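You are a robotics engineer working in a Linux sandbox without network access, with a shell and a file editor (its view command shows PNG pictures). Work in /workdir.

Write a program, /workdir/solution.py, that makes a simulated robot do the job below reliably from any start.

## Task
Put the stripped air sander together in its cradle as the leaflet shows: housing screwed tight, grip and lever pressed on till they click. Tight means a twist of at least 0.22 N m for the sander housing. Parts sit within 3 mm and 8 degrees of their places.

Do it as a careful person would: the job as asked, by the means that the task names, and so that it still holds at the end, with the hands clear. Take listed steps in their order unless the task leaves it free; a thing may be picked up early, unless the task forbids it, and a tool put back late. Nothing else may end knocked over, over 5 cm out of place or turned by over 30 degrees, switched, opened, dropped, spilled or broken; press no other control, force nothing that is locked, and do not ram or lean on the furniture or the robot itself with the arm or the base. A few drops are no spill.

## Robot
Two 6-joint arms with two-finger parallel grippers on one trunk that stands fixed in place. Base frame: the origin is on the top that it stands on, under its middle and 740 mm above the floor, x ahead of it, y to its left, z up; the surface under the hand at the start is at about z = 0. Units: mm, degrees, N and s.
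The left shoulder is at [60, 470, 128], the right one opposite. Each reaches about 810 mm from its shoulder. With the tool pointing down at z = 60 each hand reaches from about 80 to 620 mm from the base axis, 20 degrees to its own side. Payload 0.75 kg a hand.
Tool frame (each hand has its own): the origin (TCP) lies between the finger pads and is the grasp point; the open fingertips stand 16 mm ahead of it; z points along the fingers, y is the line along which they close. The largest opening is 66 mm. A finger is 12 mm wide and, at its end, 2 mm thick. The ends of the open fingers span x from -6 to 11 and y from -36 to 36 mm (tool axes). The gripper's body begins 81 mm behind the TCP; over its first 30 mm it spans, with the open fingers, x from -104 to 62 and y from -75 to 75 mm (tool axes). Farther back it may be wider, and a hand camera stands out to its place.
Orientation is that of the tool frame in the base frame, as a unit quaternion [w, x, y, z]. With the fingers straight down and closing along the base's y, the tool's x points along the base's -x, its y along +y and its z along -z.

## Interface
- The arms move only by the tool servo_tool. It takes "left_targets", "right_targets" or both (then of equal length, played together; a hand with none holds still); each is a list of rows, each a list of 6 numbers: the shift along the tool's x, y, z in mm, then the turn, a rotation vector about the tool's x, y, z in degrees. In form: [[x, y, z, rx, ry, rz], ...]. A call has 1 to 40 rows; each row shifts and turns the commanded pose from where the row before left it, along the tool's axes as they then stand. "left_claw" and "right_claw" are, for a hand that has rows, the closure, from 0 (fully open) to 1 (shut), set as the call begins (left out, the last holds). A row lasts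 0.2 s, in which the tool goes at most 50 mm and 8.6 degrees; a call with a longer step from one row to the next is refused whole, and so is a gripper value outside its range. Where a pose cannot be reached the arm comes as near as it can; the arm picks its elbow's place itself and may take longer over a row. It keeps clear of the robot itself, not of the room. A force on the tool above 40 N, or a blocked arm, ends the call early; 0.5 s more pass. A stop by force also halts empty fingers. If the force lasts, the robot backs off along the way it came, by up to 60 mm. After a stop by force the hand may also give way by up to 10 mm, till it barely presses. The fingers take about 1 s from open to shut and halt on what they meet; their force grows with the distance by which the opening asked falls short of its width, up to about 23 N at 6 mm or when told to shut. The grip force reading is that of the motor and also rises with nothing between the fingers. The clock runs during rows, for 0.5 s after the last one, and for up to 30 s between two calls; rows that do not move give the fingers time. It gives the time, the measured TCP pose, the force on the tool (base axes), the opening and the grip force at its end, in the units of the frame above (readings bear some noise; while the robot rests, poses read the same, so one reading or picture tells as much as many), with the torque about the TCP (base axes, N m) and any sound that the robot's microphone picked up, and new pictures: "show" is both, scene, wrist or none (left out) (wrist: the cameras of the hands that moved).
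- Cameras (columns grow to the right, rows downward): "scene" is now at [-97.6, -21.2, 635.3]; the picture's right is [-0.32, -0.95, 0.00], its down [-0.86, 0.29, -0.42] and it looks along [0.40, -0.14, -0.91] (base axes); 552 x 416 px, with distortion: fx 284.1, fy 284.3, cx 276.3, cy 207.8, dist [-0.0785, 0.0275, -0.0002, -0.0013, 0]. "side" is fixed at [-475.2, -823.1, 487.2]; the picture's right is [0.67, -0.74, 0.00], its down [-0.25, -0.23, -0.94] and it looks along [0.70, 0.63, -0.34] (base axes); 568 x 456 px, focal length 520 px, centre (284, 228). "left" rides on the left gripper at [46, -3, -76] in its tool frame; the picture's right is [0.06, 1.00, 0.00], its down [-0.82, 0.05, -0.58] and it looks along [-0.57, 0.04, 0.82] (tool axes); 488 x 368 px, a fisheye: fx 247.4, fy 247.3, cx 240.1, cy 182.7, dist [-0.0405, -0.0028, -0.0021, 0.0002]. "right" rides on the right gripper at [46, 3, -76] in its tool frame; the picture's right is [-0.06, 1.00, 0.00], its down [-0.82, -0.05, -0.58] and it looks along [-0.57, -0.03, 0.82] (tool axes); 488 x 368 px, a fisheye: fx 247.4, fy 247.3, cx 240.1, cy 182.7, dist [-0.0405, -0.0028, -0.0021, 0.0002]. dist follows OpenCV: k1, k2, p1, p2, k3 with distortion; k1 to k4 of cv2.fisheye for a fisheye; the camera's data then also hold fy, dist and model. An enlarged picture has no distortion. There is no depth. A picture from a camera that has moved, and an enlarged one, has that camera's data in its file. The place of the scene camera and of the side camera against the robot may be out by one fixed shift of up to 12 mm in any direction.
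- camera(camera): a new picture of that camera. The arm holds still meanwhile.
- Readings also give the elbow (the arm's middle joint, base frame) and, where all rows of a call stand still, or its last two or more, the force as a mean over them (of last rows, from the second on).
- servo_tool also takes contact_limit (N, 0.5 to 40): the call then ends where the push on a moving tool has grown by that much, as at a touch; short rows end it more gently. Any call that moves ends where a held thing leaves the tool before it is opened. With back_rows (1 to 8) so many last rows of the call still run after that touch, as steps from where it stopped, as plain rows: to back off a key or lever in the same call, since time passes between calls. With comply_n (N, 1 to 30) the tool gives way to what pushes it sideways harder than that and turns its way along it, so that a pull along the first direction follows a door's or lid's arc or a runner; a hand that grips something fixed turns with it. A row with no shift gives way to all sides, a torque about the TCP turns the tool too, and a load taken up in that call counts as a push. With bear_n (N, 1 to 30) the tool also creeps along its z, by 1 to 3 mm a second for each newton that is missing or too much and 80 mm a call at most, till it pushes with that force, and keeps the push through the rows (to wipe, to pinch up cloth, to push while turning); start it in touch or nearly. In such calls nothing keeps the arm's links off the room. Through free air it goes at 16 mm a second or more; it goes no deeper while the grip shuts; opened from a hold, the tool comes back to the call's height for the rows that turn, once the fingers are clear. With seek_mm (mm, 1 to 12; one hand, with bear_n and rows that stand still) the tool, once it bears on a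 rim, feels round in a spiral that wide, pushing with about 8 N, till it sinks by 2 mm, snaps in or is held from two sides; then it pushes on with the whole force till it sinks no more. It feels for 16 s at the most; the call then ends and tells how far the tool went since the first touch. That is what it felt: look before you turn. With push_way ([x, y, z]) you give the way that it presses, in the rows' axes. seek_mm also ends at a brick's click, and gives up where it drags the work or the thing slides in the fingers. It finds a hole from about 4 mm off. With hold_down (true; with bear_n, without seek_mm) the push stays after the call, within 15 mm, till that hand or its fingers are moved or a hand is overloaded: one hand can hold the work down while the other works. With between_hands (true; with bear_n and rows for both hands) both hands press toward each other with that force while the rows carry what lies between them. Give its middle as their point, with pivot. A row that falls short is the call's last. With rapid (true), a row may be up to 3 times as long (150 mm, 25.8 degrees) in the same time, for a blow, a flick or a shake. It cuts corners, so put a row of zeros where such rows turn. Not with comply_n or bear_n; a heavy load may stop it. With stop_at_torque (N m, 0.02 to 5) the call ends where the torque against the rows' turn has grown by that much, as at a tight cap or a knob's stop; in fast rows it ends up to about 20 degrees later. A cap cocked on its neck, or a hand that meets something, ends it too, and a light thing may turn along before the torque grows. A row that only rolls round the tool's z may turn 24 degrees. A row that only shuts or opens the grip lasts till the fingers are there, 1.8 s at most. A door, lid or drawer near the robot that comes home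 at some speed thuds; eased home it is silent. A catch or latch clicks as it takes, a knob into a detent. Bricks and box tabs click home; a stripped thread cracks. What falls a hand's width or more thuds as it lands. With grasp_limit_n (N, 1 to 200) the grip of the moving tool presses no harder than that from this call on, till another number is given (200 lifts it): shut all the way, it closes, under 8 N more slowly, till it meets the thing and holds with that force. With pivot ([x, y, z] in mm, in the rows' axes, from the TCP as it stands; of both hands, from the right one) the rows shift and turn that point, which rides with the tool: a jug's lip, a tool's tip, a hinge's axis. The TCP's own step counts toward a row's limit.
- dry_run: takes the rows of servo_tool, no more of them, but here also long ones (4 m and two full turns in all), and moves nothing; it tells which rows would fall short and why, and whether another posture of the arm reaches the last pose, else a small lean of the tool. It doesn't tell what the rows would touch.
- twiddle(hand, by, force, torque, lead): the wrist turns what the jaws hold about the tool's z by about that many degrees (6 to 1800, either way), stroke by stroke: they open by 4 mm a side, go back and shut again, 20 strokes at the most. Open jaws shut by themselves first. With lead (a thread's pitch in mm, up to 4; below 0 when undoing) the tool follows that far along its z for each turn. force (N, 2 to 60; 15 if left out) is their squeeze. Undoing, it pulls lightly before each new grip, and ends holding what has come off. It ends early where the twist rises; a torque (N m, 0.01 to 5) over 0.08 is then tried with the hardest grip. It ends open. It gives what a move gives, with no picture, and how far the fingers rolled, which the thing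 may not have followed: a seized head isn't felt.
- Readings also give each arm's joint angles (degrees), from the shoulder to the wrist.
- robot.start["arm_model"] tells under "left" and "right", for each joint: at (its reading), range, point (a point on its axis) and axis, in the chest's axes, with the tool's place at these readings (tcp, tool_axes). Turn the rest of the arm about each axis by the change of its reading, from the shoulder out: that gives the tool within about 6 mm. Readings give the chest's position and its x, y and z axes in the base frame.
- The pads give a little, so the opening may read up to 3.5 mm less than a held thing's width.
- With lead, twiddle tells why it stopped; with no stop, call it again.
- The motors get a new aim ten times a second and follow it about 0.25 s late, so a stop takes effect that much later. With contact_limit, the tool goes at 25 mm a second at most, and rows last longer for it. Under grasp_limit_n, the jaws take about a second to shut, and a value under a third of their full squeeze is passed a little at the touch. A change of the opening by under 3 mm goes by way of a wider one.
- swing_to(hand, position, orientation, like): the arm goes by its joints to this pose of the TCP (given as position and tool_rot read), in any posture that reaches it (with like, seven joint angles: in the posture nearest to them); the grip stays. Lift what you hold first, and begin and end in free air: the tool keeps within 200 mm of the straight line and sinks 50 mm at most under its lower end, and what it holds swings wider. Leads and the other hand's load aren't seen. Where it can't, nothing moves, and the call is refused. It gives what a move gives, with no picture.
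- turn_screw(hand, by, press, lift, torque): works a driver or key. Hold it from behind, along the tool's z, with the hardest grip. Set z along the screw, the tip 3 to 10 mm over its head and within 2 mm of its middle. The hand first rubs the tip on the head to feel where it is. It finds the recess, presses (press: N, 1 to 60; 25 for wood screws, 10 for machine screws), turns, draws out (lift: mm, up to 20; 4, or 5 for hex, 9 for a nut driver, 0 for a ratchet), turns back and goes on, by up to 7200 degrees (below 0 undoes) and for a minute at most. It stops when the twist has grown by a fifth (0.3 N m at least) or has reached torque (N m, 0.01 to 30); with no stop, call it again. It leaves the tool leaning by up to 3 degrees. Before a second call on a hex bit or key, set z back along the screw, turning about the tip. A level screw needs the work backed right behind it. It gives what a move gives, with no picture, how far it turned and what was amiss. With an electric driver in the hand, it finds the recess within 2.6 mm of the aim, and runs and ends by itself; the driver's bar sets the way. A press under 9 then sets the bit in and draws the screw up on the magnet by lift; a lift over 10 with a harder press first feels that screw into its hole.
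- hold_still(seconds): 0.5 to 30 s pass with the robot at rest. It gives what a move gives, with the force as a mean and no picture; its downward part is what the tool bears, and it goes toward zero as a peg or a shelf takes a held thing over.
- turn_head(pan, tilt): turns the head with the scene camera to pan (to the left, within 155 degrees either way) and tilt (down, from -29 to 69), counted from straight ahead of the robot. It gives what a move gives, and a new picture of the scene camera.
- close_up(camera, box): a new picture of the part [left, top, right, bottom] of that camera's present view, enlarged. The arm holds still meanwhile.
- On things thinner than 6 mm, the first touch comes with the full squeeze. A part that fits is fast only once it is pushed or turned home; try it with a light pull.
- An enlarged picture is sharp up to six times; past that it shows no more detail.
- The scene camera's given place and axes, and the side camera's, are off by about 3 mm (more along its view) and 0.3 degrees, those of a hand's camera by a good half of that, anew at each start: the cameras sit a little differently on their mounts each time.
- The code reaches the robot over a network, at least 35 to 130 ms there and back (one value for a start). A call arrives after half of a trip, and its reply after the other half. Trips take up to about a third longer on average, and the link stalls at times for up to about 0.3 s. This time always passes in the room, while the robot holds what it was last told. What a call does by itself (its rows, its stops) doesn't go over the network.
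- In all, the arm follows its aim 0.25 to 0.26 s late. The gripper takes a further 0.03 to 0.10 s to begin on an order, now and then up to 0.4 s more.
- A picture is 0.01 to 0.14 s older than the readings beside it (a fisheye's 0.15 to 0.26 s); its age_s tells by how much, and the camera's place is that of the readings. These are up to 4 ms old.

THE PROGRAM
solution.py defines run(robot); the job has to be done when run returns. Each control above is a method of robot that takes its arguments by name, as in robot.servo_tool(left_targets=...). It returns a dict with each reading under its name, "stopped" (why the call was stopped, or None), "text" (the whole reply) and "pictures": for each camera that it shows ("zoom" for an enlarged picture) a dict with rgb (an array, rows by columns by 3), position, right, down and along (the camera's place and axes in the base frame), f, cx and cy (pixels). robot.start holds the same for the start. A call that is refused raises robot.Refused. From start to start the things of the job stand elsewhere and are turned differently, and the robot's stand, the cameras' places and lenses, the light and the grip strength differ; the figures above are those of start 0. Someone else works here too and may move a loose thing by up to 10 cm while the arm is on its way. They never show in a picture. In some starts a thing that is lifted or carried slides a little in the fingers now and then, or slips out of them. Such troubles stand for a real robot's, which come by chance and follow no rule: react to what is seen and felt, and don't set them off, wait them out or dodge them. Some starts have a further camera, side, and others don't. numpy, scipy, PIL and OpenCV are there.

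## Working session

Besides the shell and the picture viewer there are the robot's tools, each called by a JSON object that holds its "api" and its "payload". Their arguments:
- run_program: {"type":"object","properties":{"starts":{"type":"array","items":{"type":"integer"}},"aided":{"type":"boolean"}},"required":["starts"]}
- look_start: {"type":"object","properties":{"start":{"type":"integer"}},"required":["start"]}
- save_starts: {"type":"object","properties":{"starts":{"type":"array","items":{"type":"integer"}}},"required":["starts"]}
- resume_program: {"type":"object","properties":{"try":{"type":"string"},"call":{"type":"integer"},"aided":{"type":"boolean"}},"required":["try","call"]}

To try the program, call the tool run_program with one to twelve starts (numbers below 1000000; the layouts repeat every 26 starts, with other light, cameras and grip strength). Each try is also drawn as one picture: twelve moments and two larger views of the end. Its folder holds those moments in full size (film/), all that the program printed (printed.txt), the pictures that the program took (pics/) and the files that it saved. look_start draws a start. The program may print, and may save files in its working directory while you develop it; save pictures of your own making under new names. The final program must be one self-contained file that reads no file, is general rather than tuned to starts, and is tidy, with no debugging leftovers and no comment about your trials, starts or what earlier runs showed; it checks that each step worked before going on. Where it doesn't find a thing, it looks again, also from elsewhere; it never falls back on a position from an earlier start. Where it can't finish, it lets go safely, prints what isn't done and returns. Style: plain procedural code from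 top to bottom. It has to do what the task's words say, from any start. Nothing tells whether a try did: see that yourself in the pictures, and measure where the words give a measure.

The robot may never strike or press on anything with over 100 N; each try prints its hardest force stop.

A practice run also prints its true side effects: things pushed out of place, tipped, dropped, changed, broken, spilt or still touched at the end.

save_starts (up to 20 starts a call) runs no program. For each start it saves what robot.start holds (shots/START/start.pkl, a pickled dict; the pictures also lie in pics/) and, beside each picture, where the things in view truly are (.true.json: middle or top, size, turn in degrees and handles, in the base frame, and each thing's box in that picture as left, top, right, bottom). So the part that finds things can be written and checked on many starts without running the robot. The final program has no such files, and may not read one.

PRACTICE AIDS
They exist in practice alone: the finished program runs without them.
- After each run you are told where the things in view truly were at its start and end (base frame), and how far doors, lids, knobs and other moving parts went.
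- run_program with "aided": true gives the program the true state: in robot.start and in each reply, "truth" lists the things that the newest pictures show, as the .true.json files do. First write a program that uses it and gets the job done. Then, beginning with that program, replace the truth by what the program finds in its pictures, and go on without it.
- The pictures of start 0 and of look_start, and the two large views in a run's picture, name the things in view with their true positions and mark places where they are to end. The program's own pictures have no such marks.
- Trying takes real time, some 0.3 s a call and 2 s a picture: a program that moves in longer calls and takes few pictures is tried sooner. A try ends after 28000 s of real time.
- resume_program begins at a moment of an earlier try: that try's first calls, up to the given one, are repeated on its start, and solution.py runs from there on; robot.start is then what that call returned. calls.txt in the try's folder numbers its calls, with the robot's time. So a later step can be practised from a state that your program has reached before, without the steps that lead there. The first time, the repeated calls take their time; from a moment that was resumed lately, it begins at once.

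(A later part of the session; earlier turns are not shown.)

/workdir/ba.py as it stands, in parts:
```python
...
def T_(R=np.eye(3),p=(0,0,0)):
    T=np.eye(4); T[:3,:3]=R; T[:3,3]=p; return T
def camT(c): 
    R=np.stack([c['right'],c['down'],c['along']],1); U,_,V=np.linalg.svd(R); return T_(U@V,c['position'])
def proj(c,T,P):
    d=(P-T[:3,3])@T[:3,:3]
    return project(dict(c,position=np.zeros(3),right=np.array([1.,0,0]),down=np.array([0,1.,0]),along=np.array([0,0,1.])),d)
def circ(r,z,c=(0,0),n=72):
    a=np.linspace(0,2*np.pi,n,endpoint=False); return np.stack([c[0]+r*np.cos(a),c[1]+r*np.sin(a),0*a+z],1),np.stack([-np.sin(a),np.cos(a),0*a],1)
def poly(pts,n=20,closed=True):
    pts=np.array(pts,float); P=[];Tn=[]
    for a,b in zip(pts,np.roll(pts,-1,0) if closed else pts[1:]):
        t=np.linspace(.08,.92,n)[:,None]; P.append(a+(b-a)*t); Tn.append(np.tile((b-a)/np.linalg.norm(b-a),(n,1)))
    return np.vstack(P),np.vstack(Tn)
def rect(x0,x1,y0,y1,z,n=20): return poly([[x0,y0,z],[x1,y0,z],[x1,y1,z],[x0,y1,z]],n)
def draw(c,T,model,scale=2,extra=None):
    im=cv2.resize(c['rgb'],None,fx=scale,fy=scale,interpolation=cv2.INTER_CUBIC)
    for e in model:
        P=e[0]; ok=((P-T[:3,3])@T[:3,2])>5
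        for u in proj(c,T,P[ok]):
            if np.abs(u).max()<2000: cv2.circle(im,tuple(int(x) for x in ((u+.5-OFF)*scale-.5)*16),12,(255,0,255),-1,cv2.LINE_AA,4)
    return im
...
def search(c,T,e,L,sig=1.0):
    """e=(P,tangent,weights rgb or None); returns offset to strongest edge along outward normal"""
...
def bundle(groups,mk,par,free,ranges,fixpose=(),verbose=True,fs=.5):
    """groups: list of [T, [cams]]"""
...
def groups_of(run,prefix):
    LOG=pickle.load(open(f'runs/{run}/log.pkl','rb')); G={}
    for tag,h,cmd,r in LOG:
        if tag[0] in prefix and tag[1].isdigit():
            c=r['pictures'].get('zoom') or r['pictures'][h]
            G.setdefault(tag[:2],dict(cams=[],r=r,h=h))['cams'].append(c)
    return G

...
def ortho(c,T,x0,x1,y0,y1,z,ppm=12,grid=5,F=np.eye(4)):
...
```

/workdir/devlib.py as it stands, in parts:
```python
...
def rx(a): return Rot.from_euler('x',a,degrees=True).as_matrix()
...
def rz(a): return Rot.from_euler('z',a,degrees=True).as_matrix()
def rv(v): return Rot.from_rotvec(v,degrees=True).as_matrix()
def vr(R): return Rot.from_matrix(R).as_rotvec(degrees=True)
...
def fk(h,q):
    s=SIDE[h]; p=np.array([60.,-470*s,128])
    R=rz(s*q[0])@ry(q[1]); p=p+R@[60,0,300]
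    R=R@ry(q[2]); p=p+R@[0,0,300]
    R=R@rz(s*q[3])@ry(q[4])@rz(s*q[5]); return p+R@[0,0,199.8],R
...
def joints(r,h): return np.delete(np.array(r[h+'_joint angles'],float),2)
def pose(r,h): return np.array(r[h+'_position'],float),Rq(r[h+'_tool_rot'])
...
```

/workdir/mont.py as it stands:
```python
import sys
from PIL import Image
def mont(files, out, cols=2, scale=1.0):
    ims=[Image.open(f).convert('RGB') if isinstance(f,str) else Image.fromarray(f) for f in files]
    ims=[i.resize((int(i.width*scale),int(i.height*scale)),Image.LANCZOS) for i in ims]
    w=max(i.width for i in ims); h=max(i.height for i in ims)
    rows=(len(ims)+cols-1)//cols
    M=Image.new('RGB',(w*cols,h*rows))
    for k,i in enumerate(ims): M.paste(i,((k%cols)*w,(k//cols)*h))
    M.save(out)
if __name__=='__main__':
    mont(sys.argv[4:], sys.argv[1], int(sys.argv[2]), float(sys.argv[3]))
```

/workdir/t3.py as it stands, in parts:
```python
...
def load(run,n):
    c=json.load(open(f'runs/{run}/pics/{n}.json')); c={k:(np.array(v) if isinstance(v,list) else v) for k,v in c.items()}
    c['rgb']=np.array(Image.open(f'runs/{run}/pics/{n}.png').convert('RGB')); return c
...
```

View /workdir/tmp/a.png

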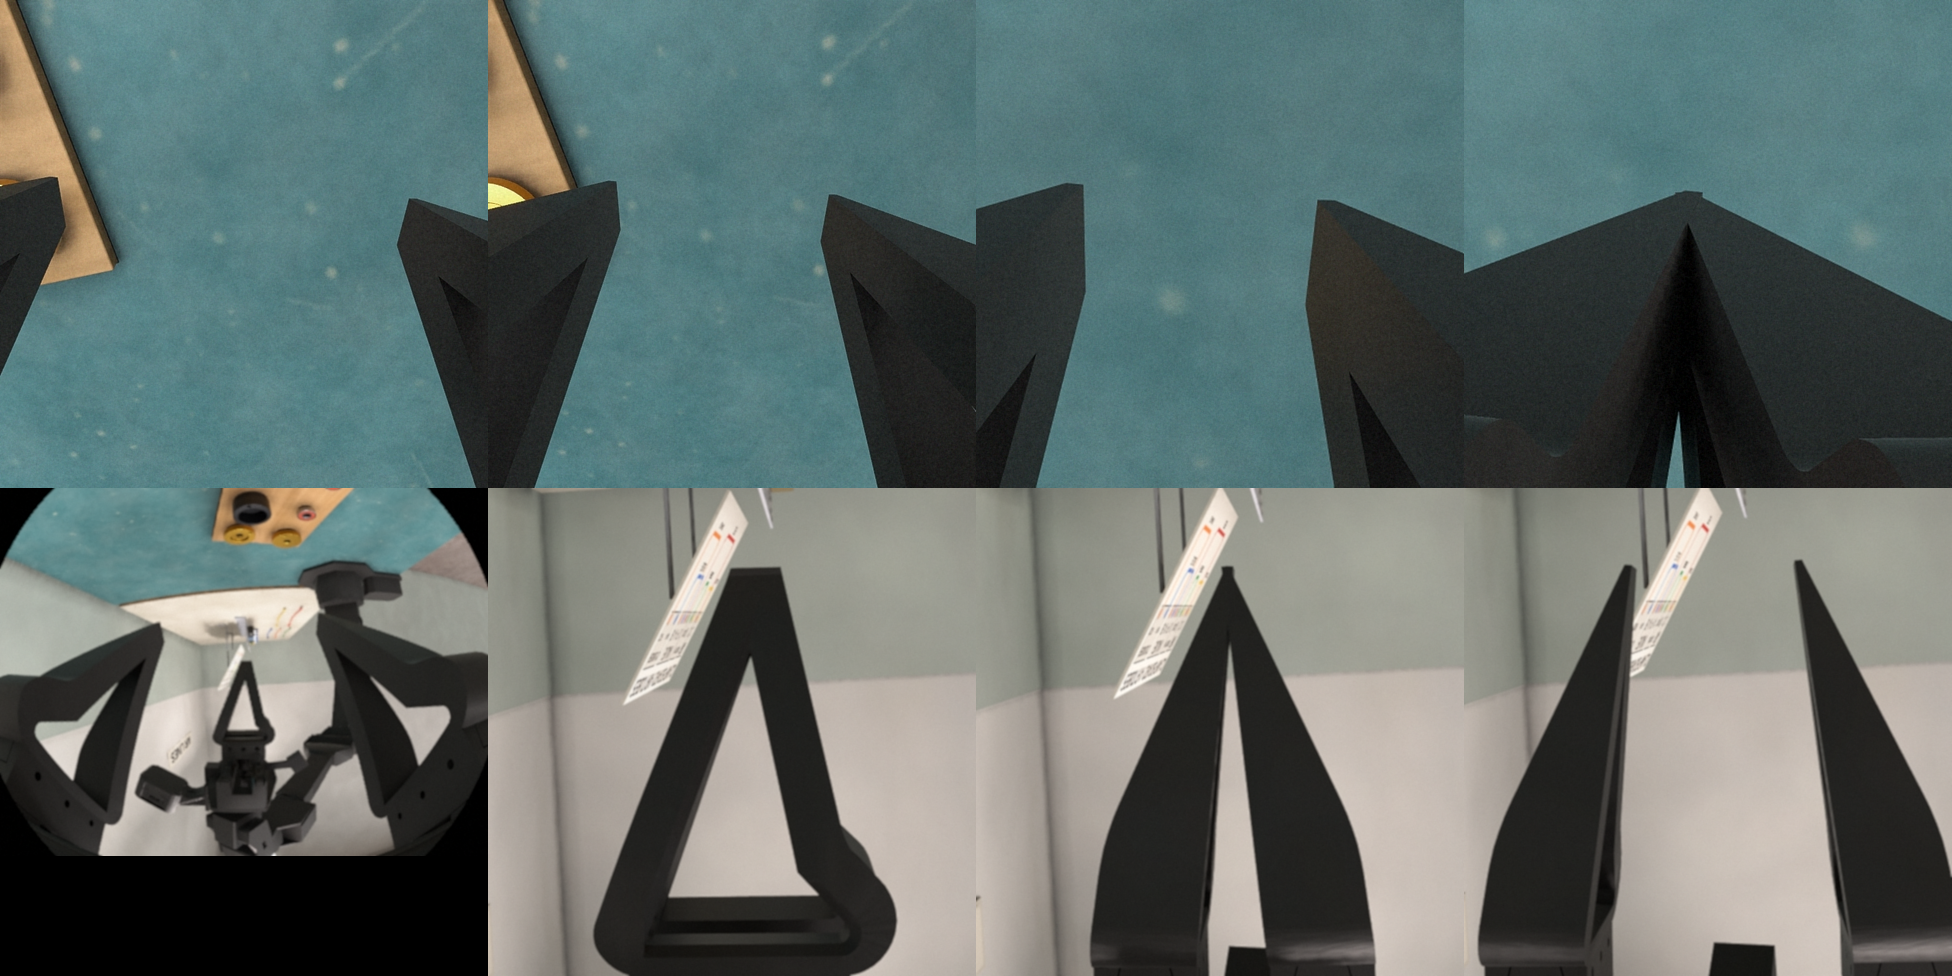

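```bash
cd /workdir; cat > t9.py <<'E'
from ba import *
from mont import mont
L=dict(pickle.load(open('runs/012_start0/log.pkl','rb')))
def ray(c,u): return np.array([(u[0]+.5-c['cx'])/c['f'],(u[1]+.5-c['cy'])/c['f'],1])
def mk(p,g):
    M=[]
    for s in(1,-1):
        y=g/2+p['dy']; A=np.array([p['xa'],y,p['z']]);B=np.array([p['xb'],y,p['z']]);A2=A+[0,p['th'],0]
        pts=np.array([B+30*np.array([-p['s1'],p['t1'],-1]),B,A,A2,A2+30*np.array([p['s2'],p['t2'],-1])])*[1,s,1]
        e=poly(pts[::s],10,False); M.append(e+([-.3,-.4,-.4],))
    return M
ims=[]
for h in('left','right'):
    r=L['g0']; p,R=pose(r,h); q=joints(r,h); p1,R1=fk(h,q)
    c=L[f'{h}0z']['pictures']['zoom']; M=np.linalg.inv(T_(R1,p))@camT(c); print(h,M[:3,3],M[:3,:3].T.round(4).tolist())
    if h=='left':
        A=[(57,177),(411,199)];B=[(65,227),(397,245)]
        for n,U in(('A',A),('B',B)):
            d=[M[:3,:3]@ray(c,u) for u in U]; d=[x/x[2] for x in d]; k=65/abs(d[0][1]-d[1][1]); print(n,[M[:3,3]+k*x for x in d])
    par=dict(xa=6,xb=-5,z=16,dy=-.5,th=1.5,s1=.25,t1=.07,s2=.35,t2=.38,y0=0)
    cams=[(L[f'{h}{g}z']['pictures']['zoom'],L[f'g{g}'][h+'_finger_gap']) for g in(0,.4,.7)]
    keys=list(par)
    for Lr in(20,12,8,5,3):
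        obs=[]
        for c,g in cams:
            for i,e in enumerate(mk(par,g)):
                u,n,ok=search(c,M,(e[0]+[0,par['y0'],0],e[1],None),Lr,1.2); obs.append((c,g,i,u,n,ok))
        x0=np.array([par[k] for k in keys])
        def res(x):
            p=dict(zip(keys,x)); return np.concatenate([(((proj(c,M,mk(p,g)[i][0]+[0,p['y0'],0])-u)*n).sum(1))[ok] for c,g,i,u,n,ok in obs]+[(x-x0)*.3])
        s=least_squares(res,x0,loss='cauchy',f_scale=max(.5,Lr/5)); par=dict(zip(keys,s.x))
    print({k:round(v,3) for k,v in par.items()},np.median(np.abs(s.fun)))
    for c,g in cams: ims.append(draw(c,M,[(e[0]+[0,par['y0'],0],) for e in mk(par,g)],1))
mont(ims,'tmp/a.png',3,1)
for k,pts in((0,[(731-488,568-488),(780-488,568-488),(598-488,915-488),(841-488,826-488),(751-488,655-488)]),(1,[(1222-976,567-488),(1234-976,567-488),(1117-976,802-488),(1343-976,802-488),(1092-976,935-488),(1374-976,935-488),(1229-976,630-488),(1266-976,945-488)])):
    c=L[f's{k}z']['pictures']['zoom']; p,R=pose(L[f's{k}r'],'left'); M=np.linalg.inv(T_(R,p))@camT(c); ax=1-k
    for u in pts:
        d=M[:3,:3]@ray(c,u); print(k,M[:3,3]-d*M[ax,3]/d[ax])
E
python3 t9.py
```

```text
left [ 46.99  -2.48 -76.49] [[0.0609, 0.9981, 0.0001], [-0.8154, 0.0498, -0.5767], [-0.5757, 0.035, 0.8169]]
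A [array([ 11.03, -34.13,  11.8 ]), array([10.75, 30.87, 11.8 ])]
B [array([  0.78, -34.27,  12.29]), array([ 0.8 , 30.73, 12.29])]
{'xa': np.float64(10.374), 'xb': np.float64(0.355), 'z': np.float64(13.371), 'dy': np.float64(-0.167), 'th': np.float64(1.543), 's1': np.float64(0.363), 't1': np.float64(0.103), 's2': np.float64(0.197), 't2': np.float64(0.46), 'y0': np.float64(-1.849)} 0.20113771203353986
right [ 45.57   2.48 -75.75] [[-0.0618, 0.9981, -0.0006], [-0.8156, -0.0509, -0.5764], [-0.5753, -0.0352, 0.8172]]
{'xa': np.float64(7.816), 'xb': np.float64(-2.129), 'z': np.float64(16.201), 'dy': np.float64(-0.143), 'th': np.float64(1.608), 's1': np.float64(0.342), 't1': np.float64(0.094), 's2': np.float64(0.177), 't2': np.float64(0.515), 'y0': np.float64(-0.537)} 0.2024007019746478
0 [ 0.65  0.   20.71]
0 [10.07  0.   20.25]
0 [-27.81   0.   -44.35]
0 [ 19.26   0.   -29.48]
0 [3.7  0.   3.81]
1 [ 0.   -1.57 20.37]
1 [ 0.   -3.88 20.24]
1 [  0.    20.91 -23.76]
1 [  0.   -22.33 -25.73]
1 [  0.    26.93 -48.85]
1 [  0.   -26.8  -51.07]
1 [ 0.   -2.29  8.15]
1 [  0.    -6.25 -52.11]
```

View /workdir/tmp/a.png

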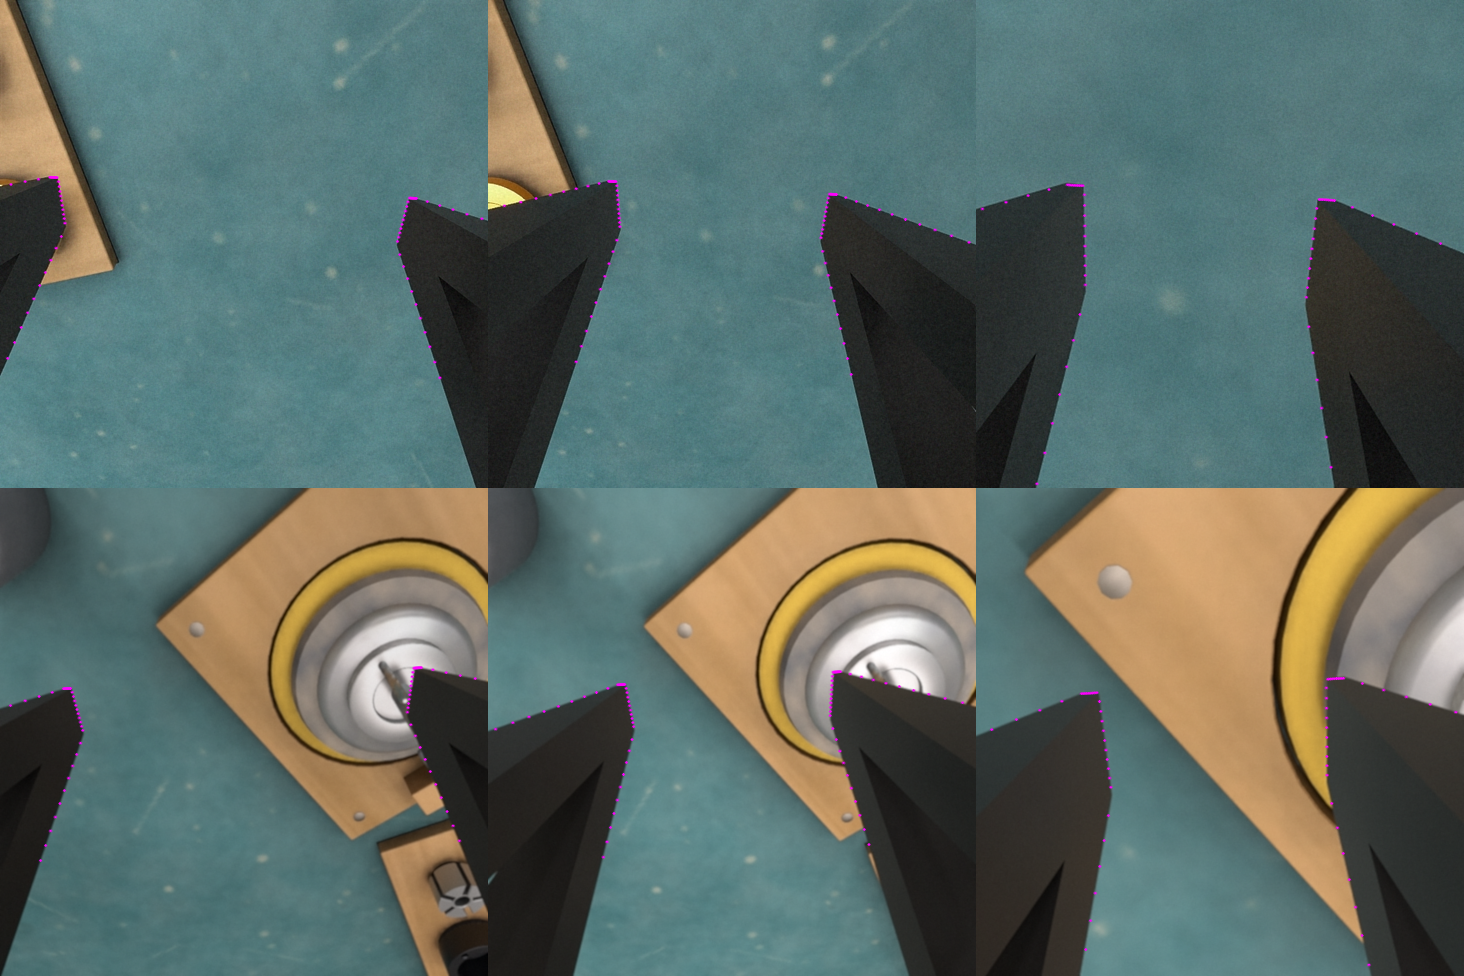

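```bash
cd /workdir
cat > t10.py <<'E'
from ba import *
from mont import mont
def mk(g):
    M=[]
    for s in(1,-1):
        y=g/2-.15; A=np.array([9,y,16]);B=np.array([-1,y,16]);A2=A+[0,1.55,0]
        pts=np.array([B+30*np.array([-.352,.098,-1]),B,A,A2,A2+30*np.array([.187,.49,-1])])*[1,s,1]
        M.append(poly(pts[::s],10,False)+(None,))
    return M
out=[]
for s in range(13):
  S=pickle.load(open(f'shots/{s}/start.pkl','rb'))
  for h in('left','right'):
    p,R=pose(S,h); p1,R1=fk(h,joints(S,h)); c=S['pictures'][h]; M=np.linalg.inv(T_(R1,p))@camT(c); x=np.zeros(3); E=mk(S[h+'_finger_gap'])
    for Lr in(10,8,5,3,2):
        obs=[search(c,M,(e[0]+x,e[1],None),Lr,1.) for e in E]
        f=lambda x:np.concatenate([((proj(c,M,e[0]+x)-u)*n).sum(1)[ok] for e,(u,n,ok) in zip(E,obs)])
        r=least_squares(f,x,loss='cauchy',f_scale=max(.3,Lr/6)); x=r.x
    print(s,h,M[:3,3],M[:3,2].round(3),x,np.median(np.abs(r.fun)).round(2),c['f'],S[h+'_finger_gap']); out.append(x)
print(np.mean(out,0),np.median(out,0),np.std(out,0))
E
python3 t10.py
cat > t11.py <<'E'
from ba import *
from mont import mont
G=groups_of('006_start0','F'); TF=T_(rz(-90),[220,-100,0])
gs,par=pickle.load(open('tmp/F.pkl','rb'))
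E=gs[5][0]@np.linalg.inv(np.linalg.inv(TF)@camT(G['F5']['cams'][0])); gs[4][0]=E@np.linalg.inv(TF)@camT(G['F4']['cams'][0])
def mk(p,C): return [rect(-95,95,-80,80,11.4,40)+([1,0,-.5],), circ(p['rp'],p['zp'],(0,0),120)+([.5,.5,-.7],)]
bundle(gs[4:5],mk,par,[],[12,8,5,3]); 
ims=[]
for k in(4,5,6):
    T,cams=gs[k]; C=T[:3,3]; print(C); a=np.degrees(np.arctan2(C[1],C[0]))
    F=T_(rz(a+90)@rx(90))
    ims.append(ortho(cams[2],T,-35,35,30,100,0,9,5,F))
for k in(4,5,6):
    T,cams=gs[k]; C=T[:3,3]; a=np.degrees(np.arctan2(C[1],C[0]));F=T_(rz(a+90)@rx(90))
    ims.append(ortho(cams[1],T,-70,70,-20,100,0,4.5,10,F))
mont(ims,'tmp/a.png',3,1)
pickle.dump((gs,par),open('tmp/F2.pkl','wb'))
E
python3 t11.py
```

```text
0 left [ 46.97  -2.78 -76.51] [-0.57  0.04  0.82] [ 1.57 -2.11 -2.62] 0.13 247.4 65.9
0 right [ 45.7    2.83 -75.69] [-0.57 -0.03  0.82] [-0.88 -0.19 -0.31] 0.11 247.4 65.9
1 left [ 46.48  -3.22 -76.72] [-0.57  0.04  0.82] [-0.55  0.55 -3.92] 0.13 247.4 65.9
1 right [ 47.36   3.4  -75.72] [-0.58 -0.04  0.82] [ 1.06  0.06 -1.36] 0.17 247.4 65.9
2 left [ 46.32  -3.27 -76.55] [-0.57  0.03  0.82] [-1.5   0.65 -1.12] 0.21 247.4 66.1
2 right [ 47.17   3.35 -75.99] [-0.57 -0.04  0.82] [-1.3  -0.37  0.39] 0.15 247.4 66.1
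3 left [ 46.17  -3.17 -76.55] [-0.57  0.03  0.82] [-1.7   0.99  1.01] 0.11 247.4 66.0
3 right [ 47.25   2.66 -75.98] [-0.57 -0.04  0.82] [-0.56 -0.21  0.3 ] 0.11 247.4 66.0
4 left [ 46.71  -2.89 -76.54] [-0.57  0.04  0.82] [ 1.11 -0.49 -1.99] 0.1 247.4 66.1
4 right [ 46.44   4.11 -76.04] [-0.57 -0.03  0.82] [-2.51  0.98  0.48] 0.11 247.4 66.1
5 left [ 46.41  -2.39 -76.64] [-0.58  0.04  0.82] [ 0.26  0.45 -1.39] 0.08 247.4 65.9
5 right [ 45.56   2.55 -76.12] [-0.57 -0.04  0.82] [ 1.62 -0.56 -6.27] 0.14 247.4 65.9
6 left [ 46.24  -2.59 -76.69] [-0.57  0.04  0.82] [ 0.45  0.07 -1.14] 0.12 247.4 66.0
6 right [ 46.67   1.8  -75.66] [-0.58 -0.04  0.82] [-0.44  0.37 -0.97] 0.12 247.4 66.0
7 left [ 46.69  -3.17 -76.48] [-0.58  0.04  0.82] [ 1.58 -0.02 -4.11] 0.21 247.4 65.9
7 right [ 47.19   3.16 -75.87] [-0.58 -0.03  0.82] [-3.49 -0.67  4.89] 0.09 247.4 65.9
8 left [ 46.51  -2.53 -76.65] [-0.57  0.04  0.82] [ 2.01 -0.86 -3.23] 0.09 247.4 66.1
8 right [ 45.56   3.22 -76.04] [-0.57 -0.03  0.82] [ 1.07 -1.06 -3.05] 0.14 247.4 66.1
9 left [ 45.85  -3.   -76.54] [-0.57  0.04  0.82] [-4.43  0.15  1.15] 0.16 247.4 65.9
9 right [ 46.16   1.88 -75.93] [-0.57 -0.04  0.82] [-1.71 -2.3   0.99] 0.21 247.4 65.9
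10 left [ 46.7   -2.59 -76.4 ] [-0.57  0.03  0.82] [-1.05  0.   -0.06] 0.1 247.4 66.0
10 right [ 45.81   3.21 -75.89] [-0.57 -0.04  0.82] [-0.86  1.19  1.15] 0.1 247.4 66.0
11 left [ 47.16  -2.73 -76.65] [-0.57  0.03  0.82] [ 0.42  0.46 -1.33] 0.08 247.4 66.0
11 right [ 46.31   3.75 -75.89] [-0.57 -0.04  0.82] [ 1.05 -2.5  -0.59] 0.09 247.4 66.0
12 left [ 46.87  -3.05 -76.43] [-0.57  0.04  0.82] [-0.4   0.52 -1.55] 0.13 247.4 66.0
12 right [ 46.76   3.39 -76.03] [-0.57 -0.04  0.82] [ 1.51  1.07 -2.73] 0.1 247.4 66.0
[-0.29 -0.15 -1.05] [-0.42  0.03 -1.13] [1.62 0.97 2.16]
L 12 n 228 med 1.028 inl 0.42
L 8 n 284 med 2.028 inl 0.32
L 5 n 243 med 1.253 inl 0.39
L 3 n 202 med 0.806 inl 0.47
[ 70.65 -61.5  165.29]
[150.84 -76.27 100.14]
[  62.62 -136.72  135.19]
```

View /workdir/tmp/a.png

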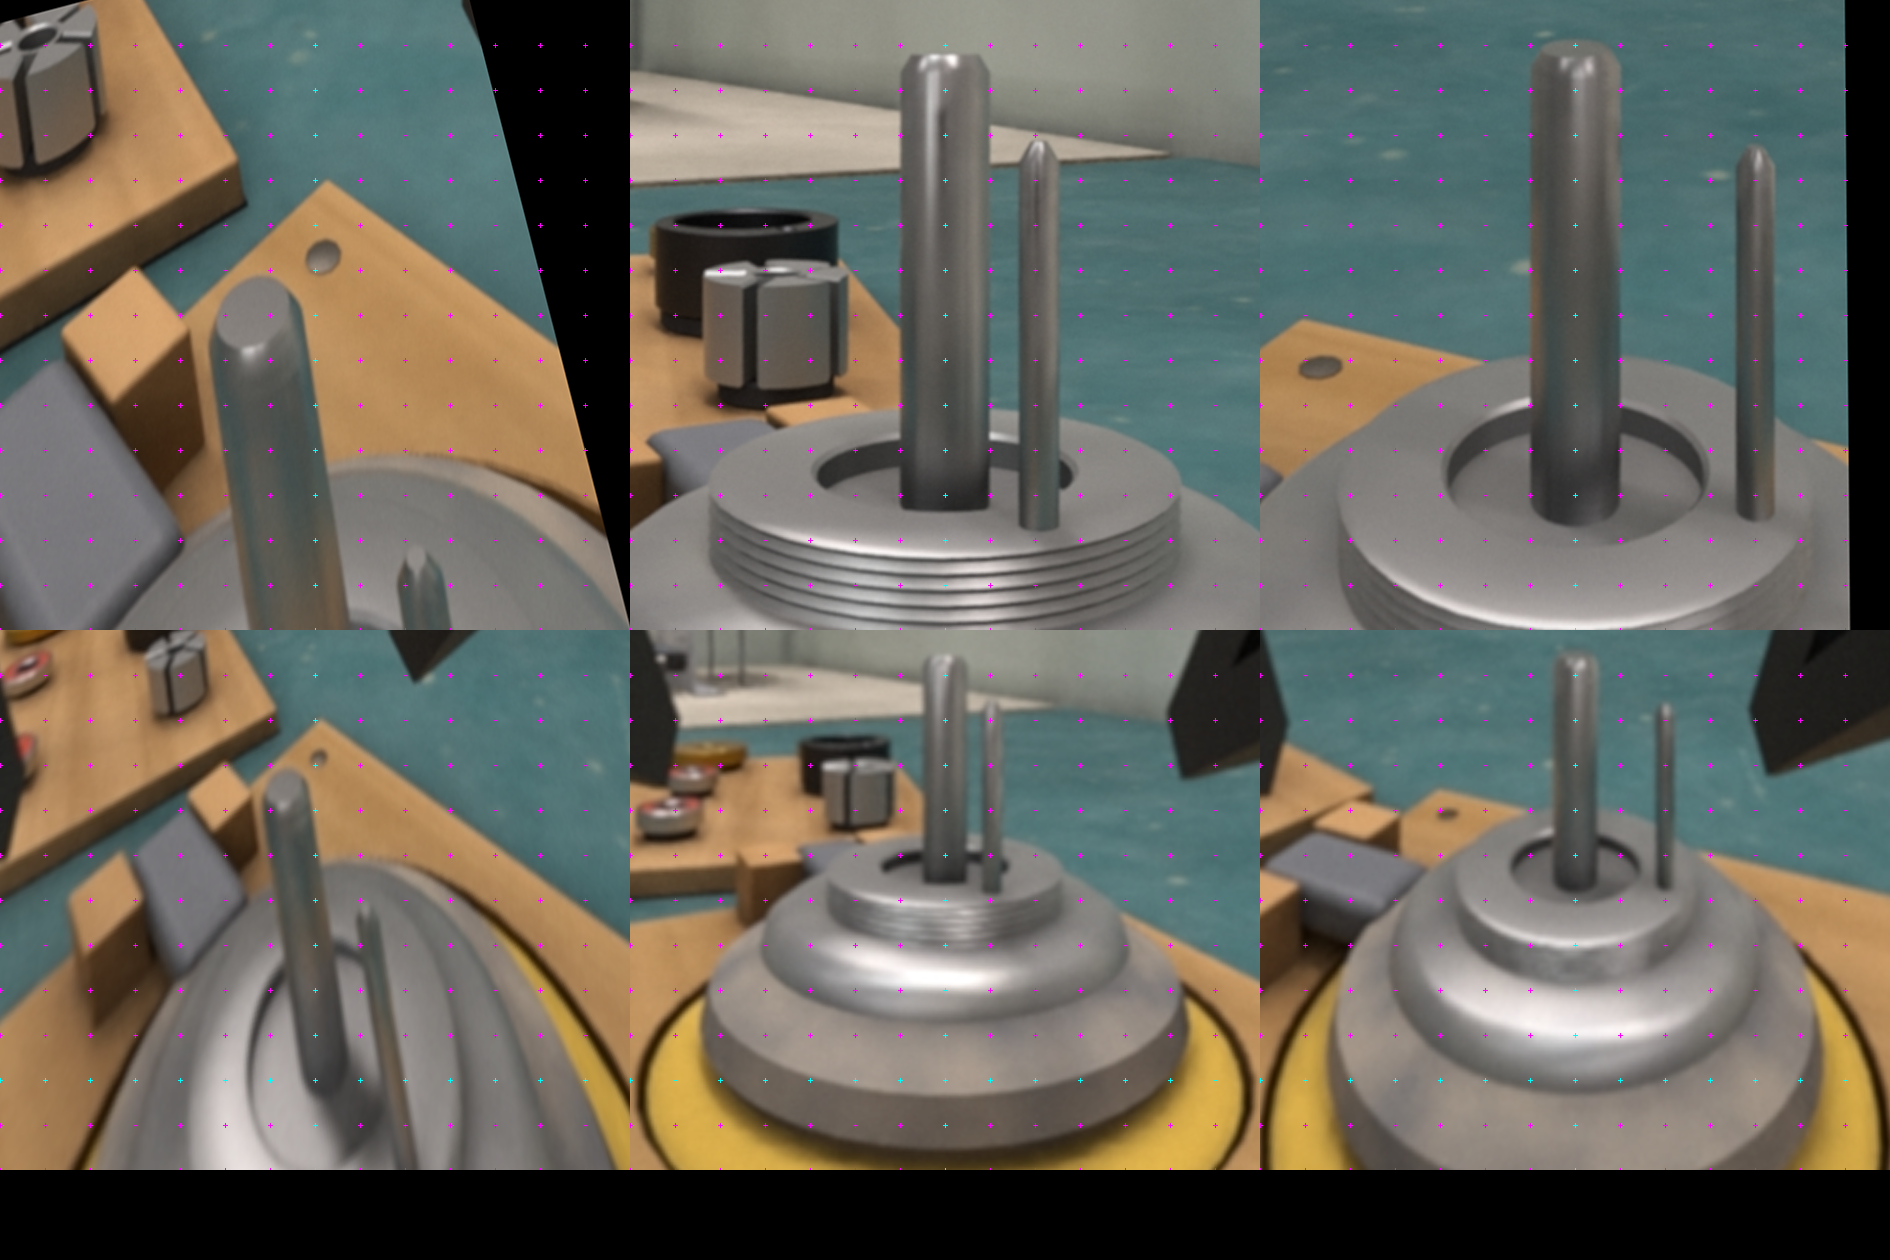

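```bash
cd /workdir; cat > t12.py <<'E'
from ba import *
from mont import mont
G=groups_of('006_start0','FVHL'); gs,par=pickle.load(open('tmp/F.pkl','rb'))
ims=[]
for z in(30,36,42):
    for k in(0,1,2,3):
        T,cams=gs[k]; ims.append(ortho(cams[1],T,-105,-15,-45,45,z,5,10))
mont(ims,'tmp/a.png',4,1)
TF=T_(rz(-90),[220,-100,-.62]); good=[0,1,2,3,5,6]
def camm(g,x):
    p,R=pose(g['r'],'right'); q=joints(g['r'],'right'); M=np.linalg.inv(T_(R,p))@camT(g['cams'][0]); p0,R0=fk('right',q); p1,R1=fk('right',q+x[:6])
    return T_(R1,p1)@np.linalg.inv(T_(R0,p0))@T_(R,p)@T_(rv(x[9:12]),x[6:9])@M
def res(x):
    r=[]
    for k in good:
        A=camm(G[f'F{k}'],x); B=TF@gs[k][0]; r+=list(A[:3,3]-B[:3,3])+list(3*vr(A[:3,:3]@B[:3,:3].T))
    return np.r_[r,x[:9]*.1,x[9:]]
x=least_squares(res,np.zeros(12)).x; print(x); print(res(x)[:36].reshape(6,6))
for k in good: print(joints(G[f'F{k}']['r'],'right'))
E
python3 t12.py
```

```text
[ 0.21 -0.65  1.05  1.35 -1.93  0.2  -0.36  0.54 -0.89  0.14  0.09  0.01]
[[-0.95  0.14  0.06 -0.19 -0.64  0.39]
 [-0.05  0.34  0.51 -0.23 -0.04  0.23]
 [-0.26  0.18  0.29  0.03 -0.19  0.32]
 [ 0.71  1.42  0.14 -0.83  0.54  0.08]
 [ 1.03 -0.69 -0.54  0.69  0.83  0.43]
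 [ 1.41 -0.8  -0.44  0.89  0.42  0.39]]
[67.2 11.4 82.2  0.1 87.8  0.4]
[67.2 13.2 91.4  0.1 76.1  0.4]
[ 67.2  13.   87.3   0.   82.1 -92.4]
[67.2 12.7 87.   0.1 82.5 97. ]
[  68.6  -18.1  156.6 -173.9   17.2  174. ]
[ 93.2  -4.1 129.8 -57.4  48.4 100.6]
```

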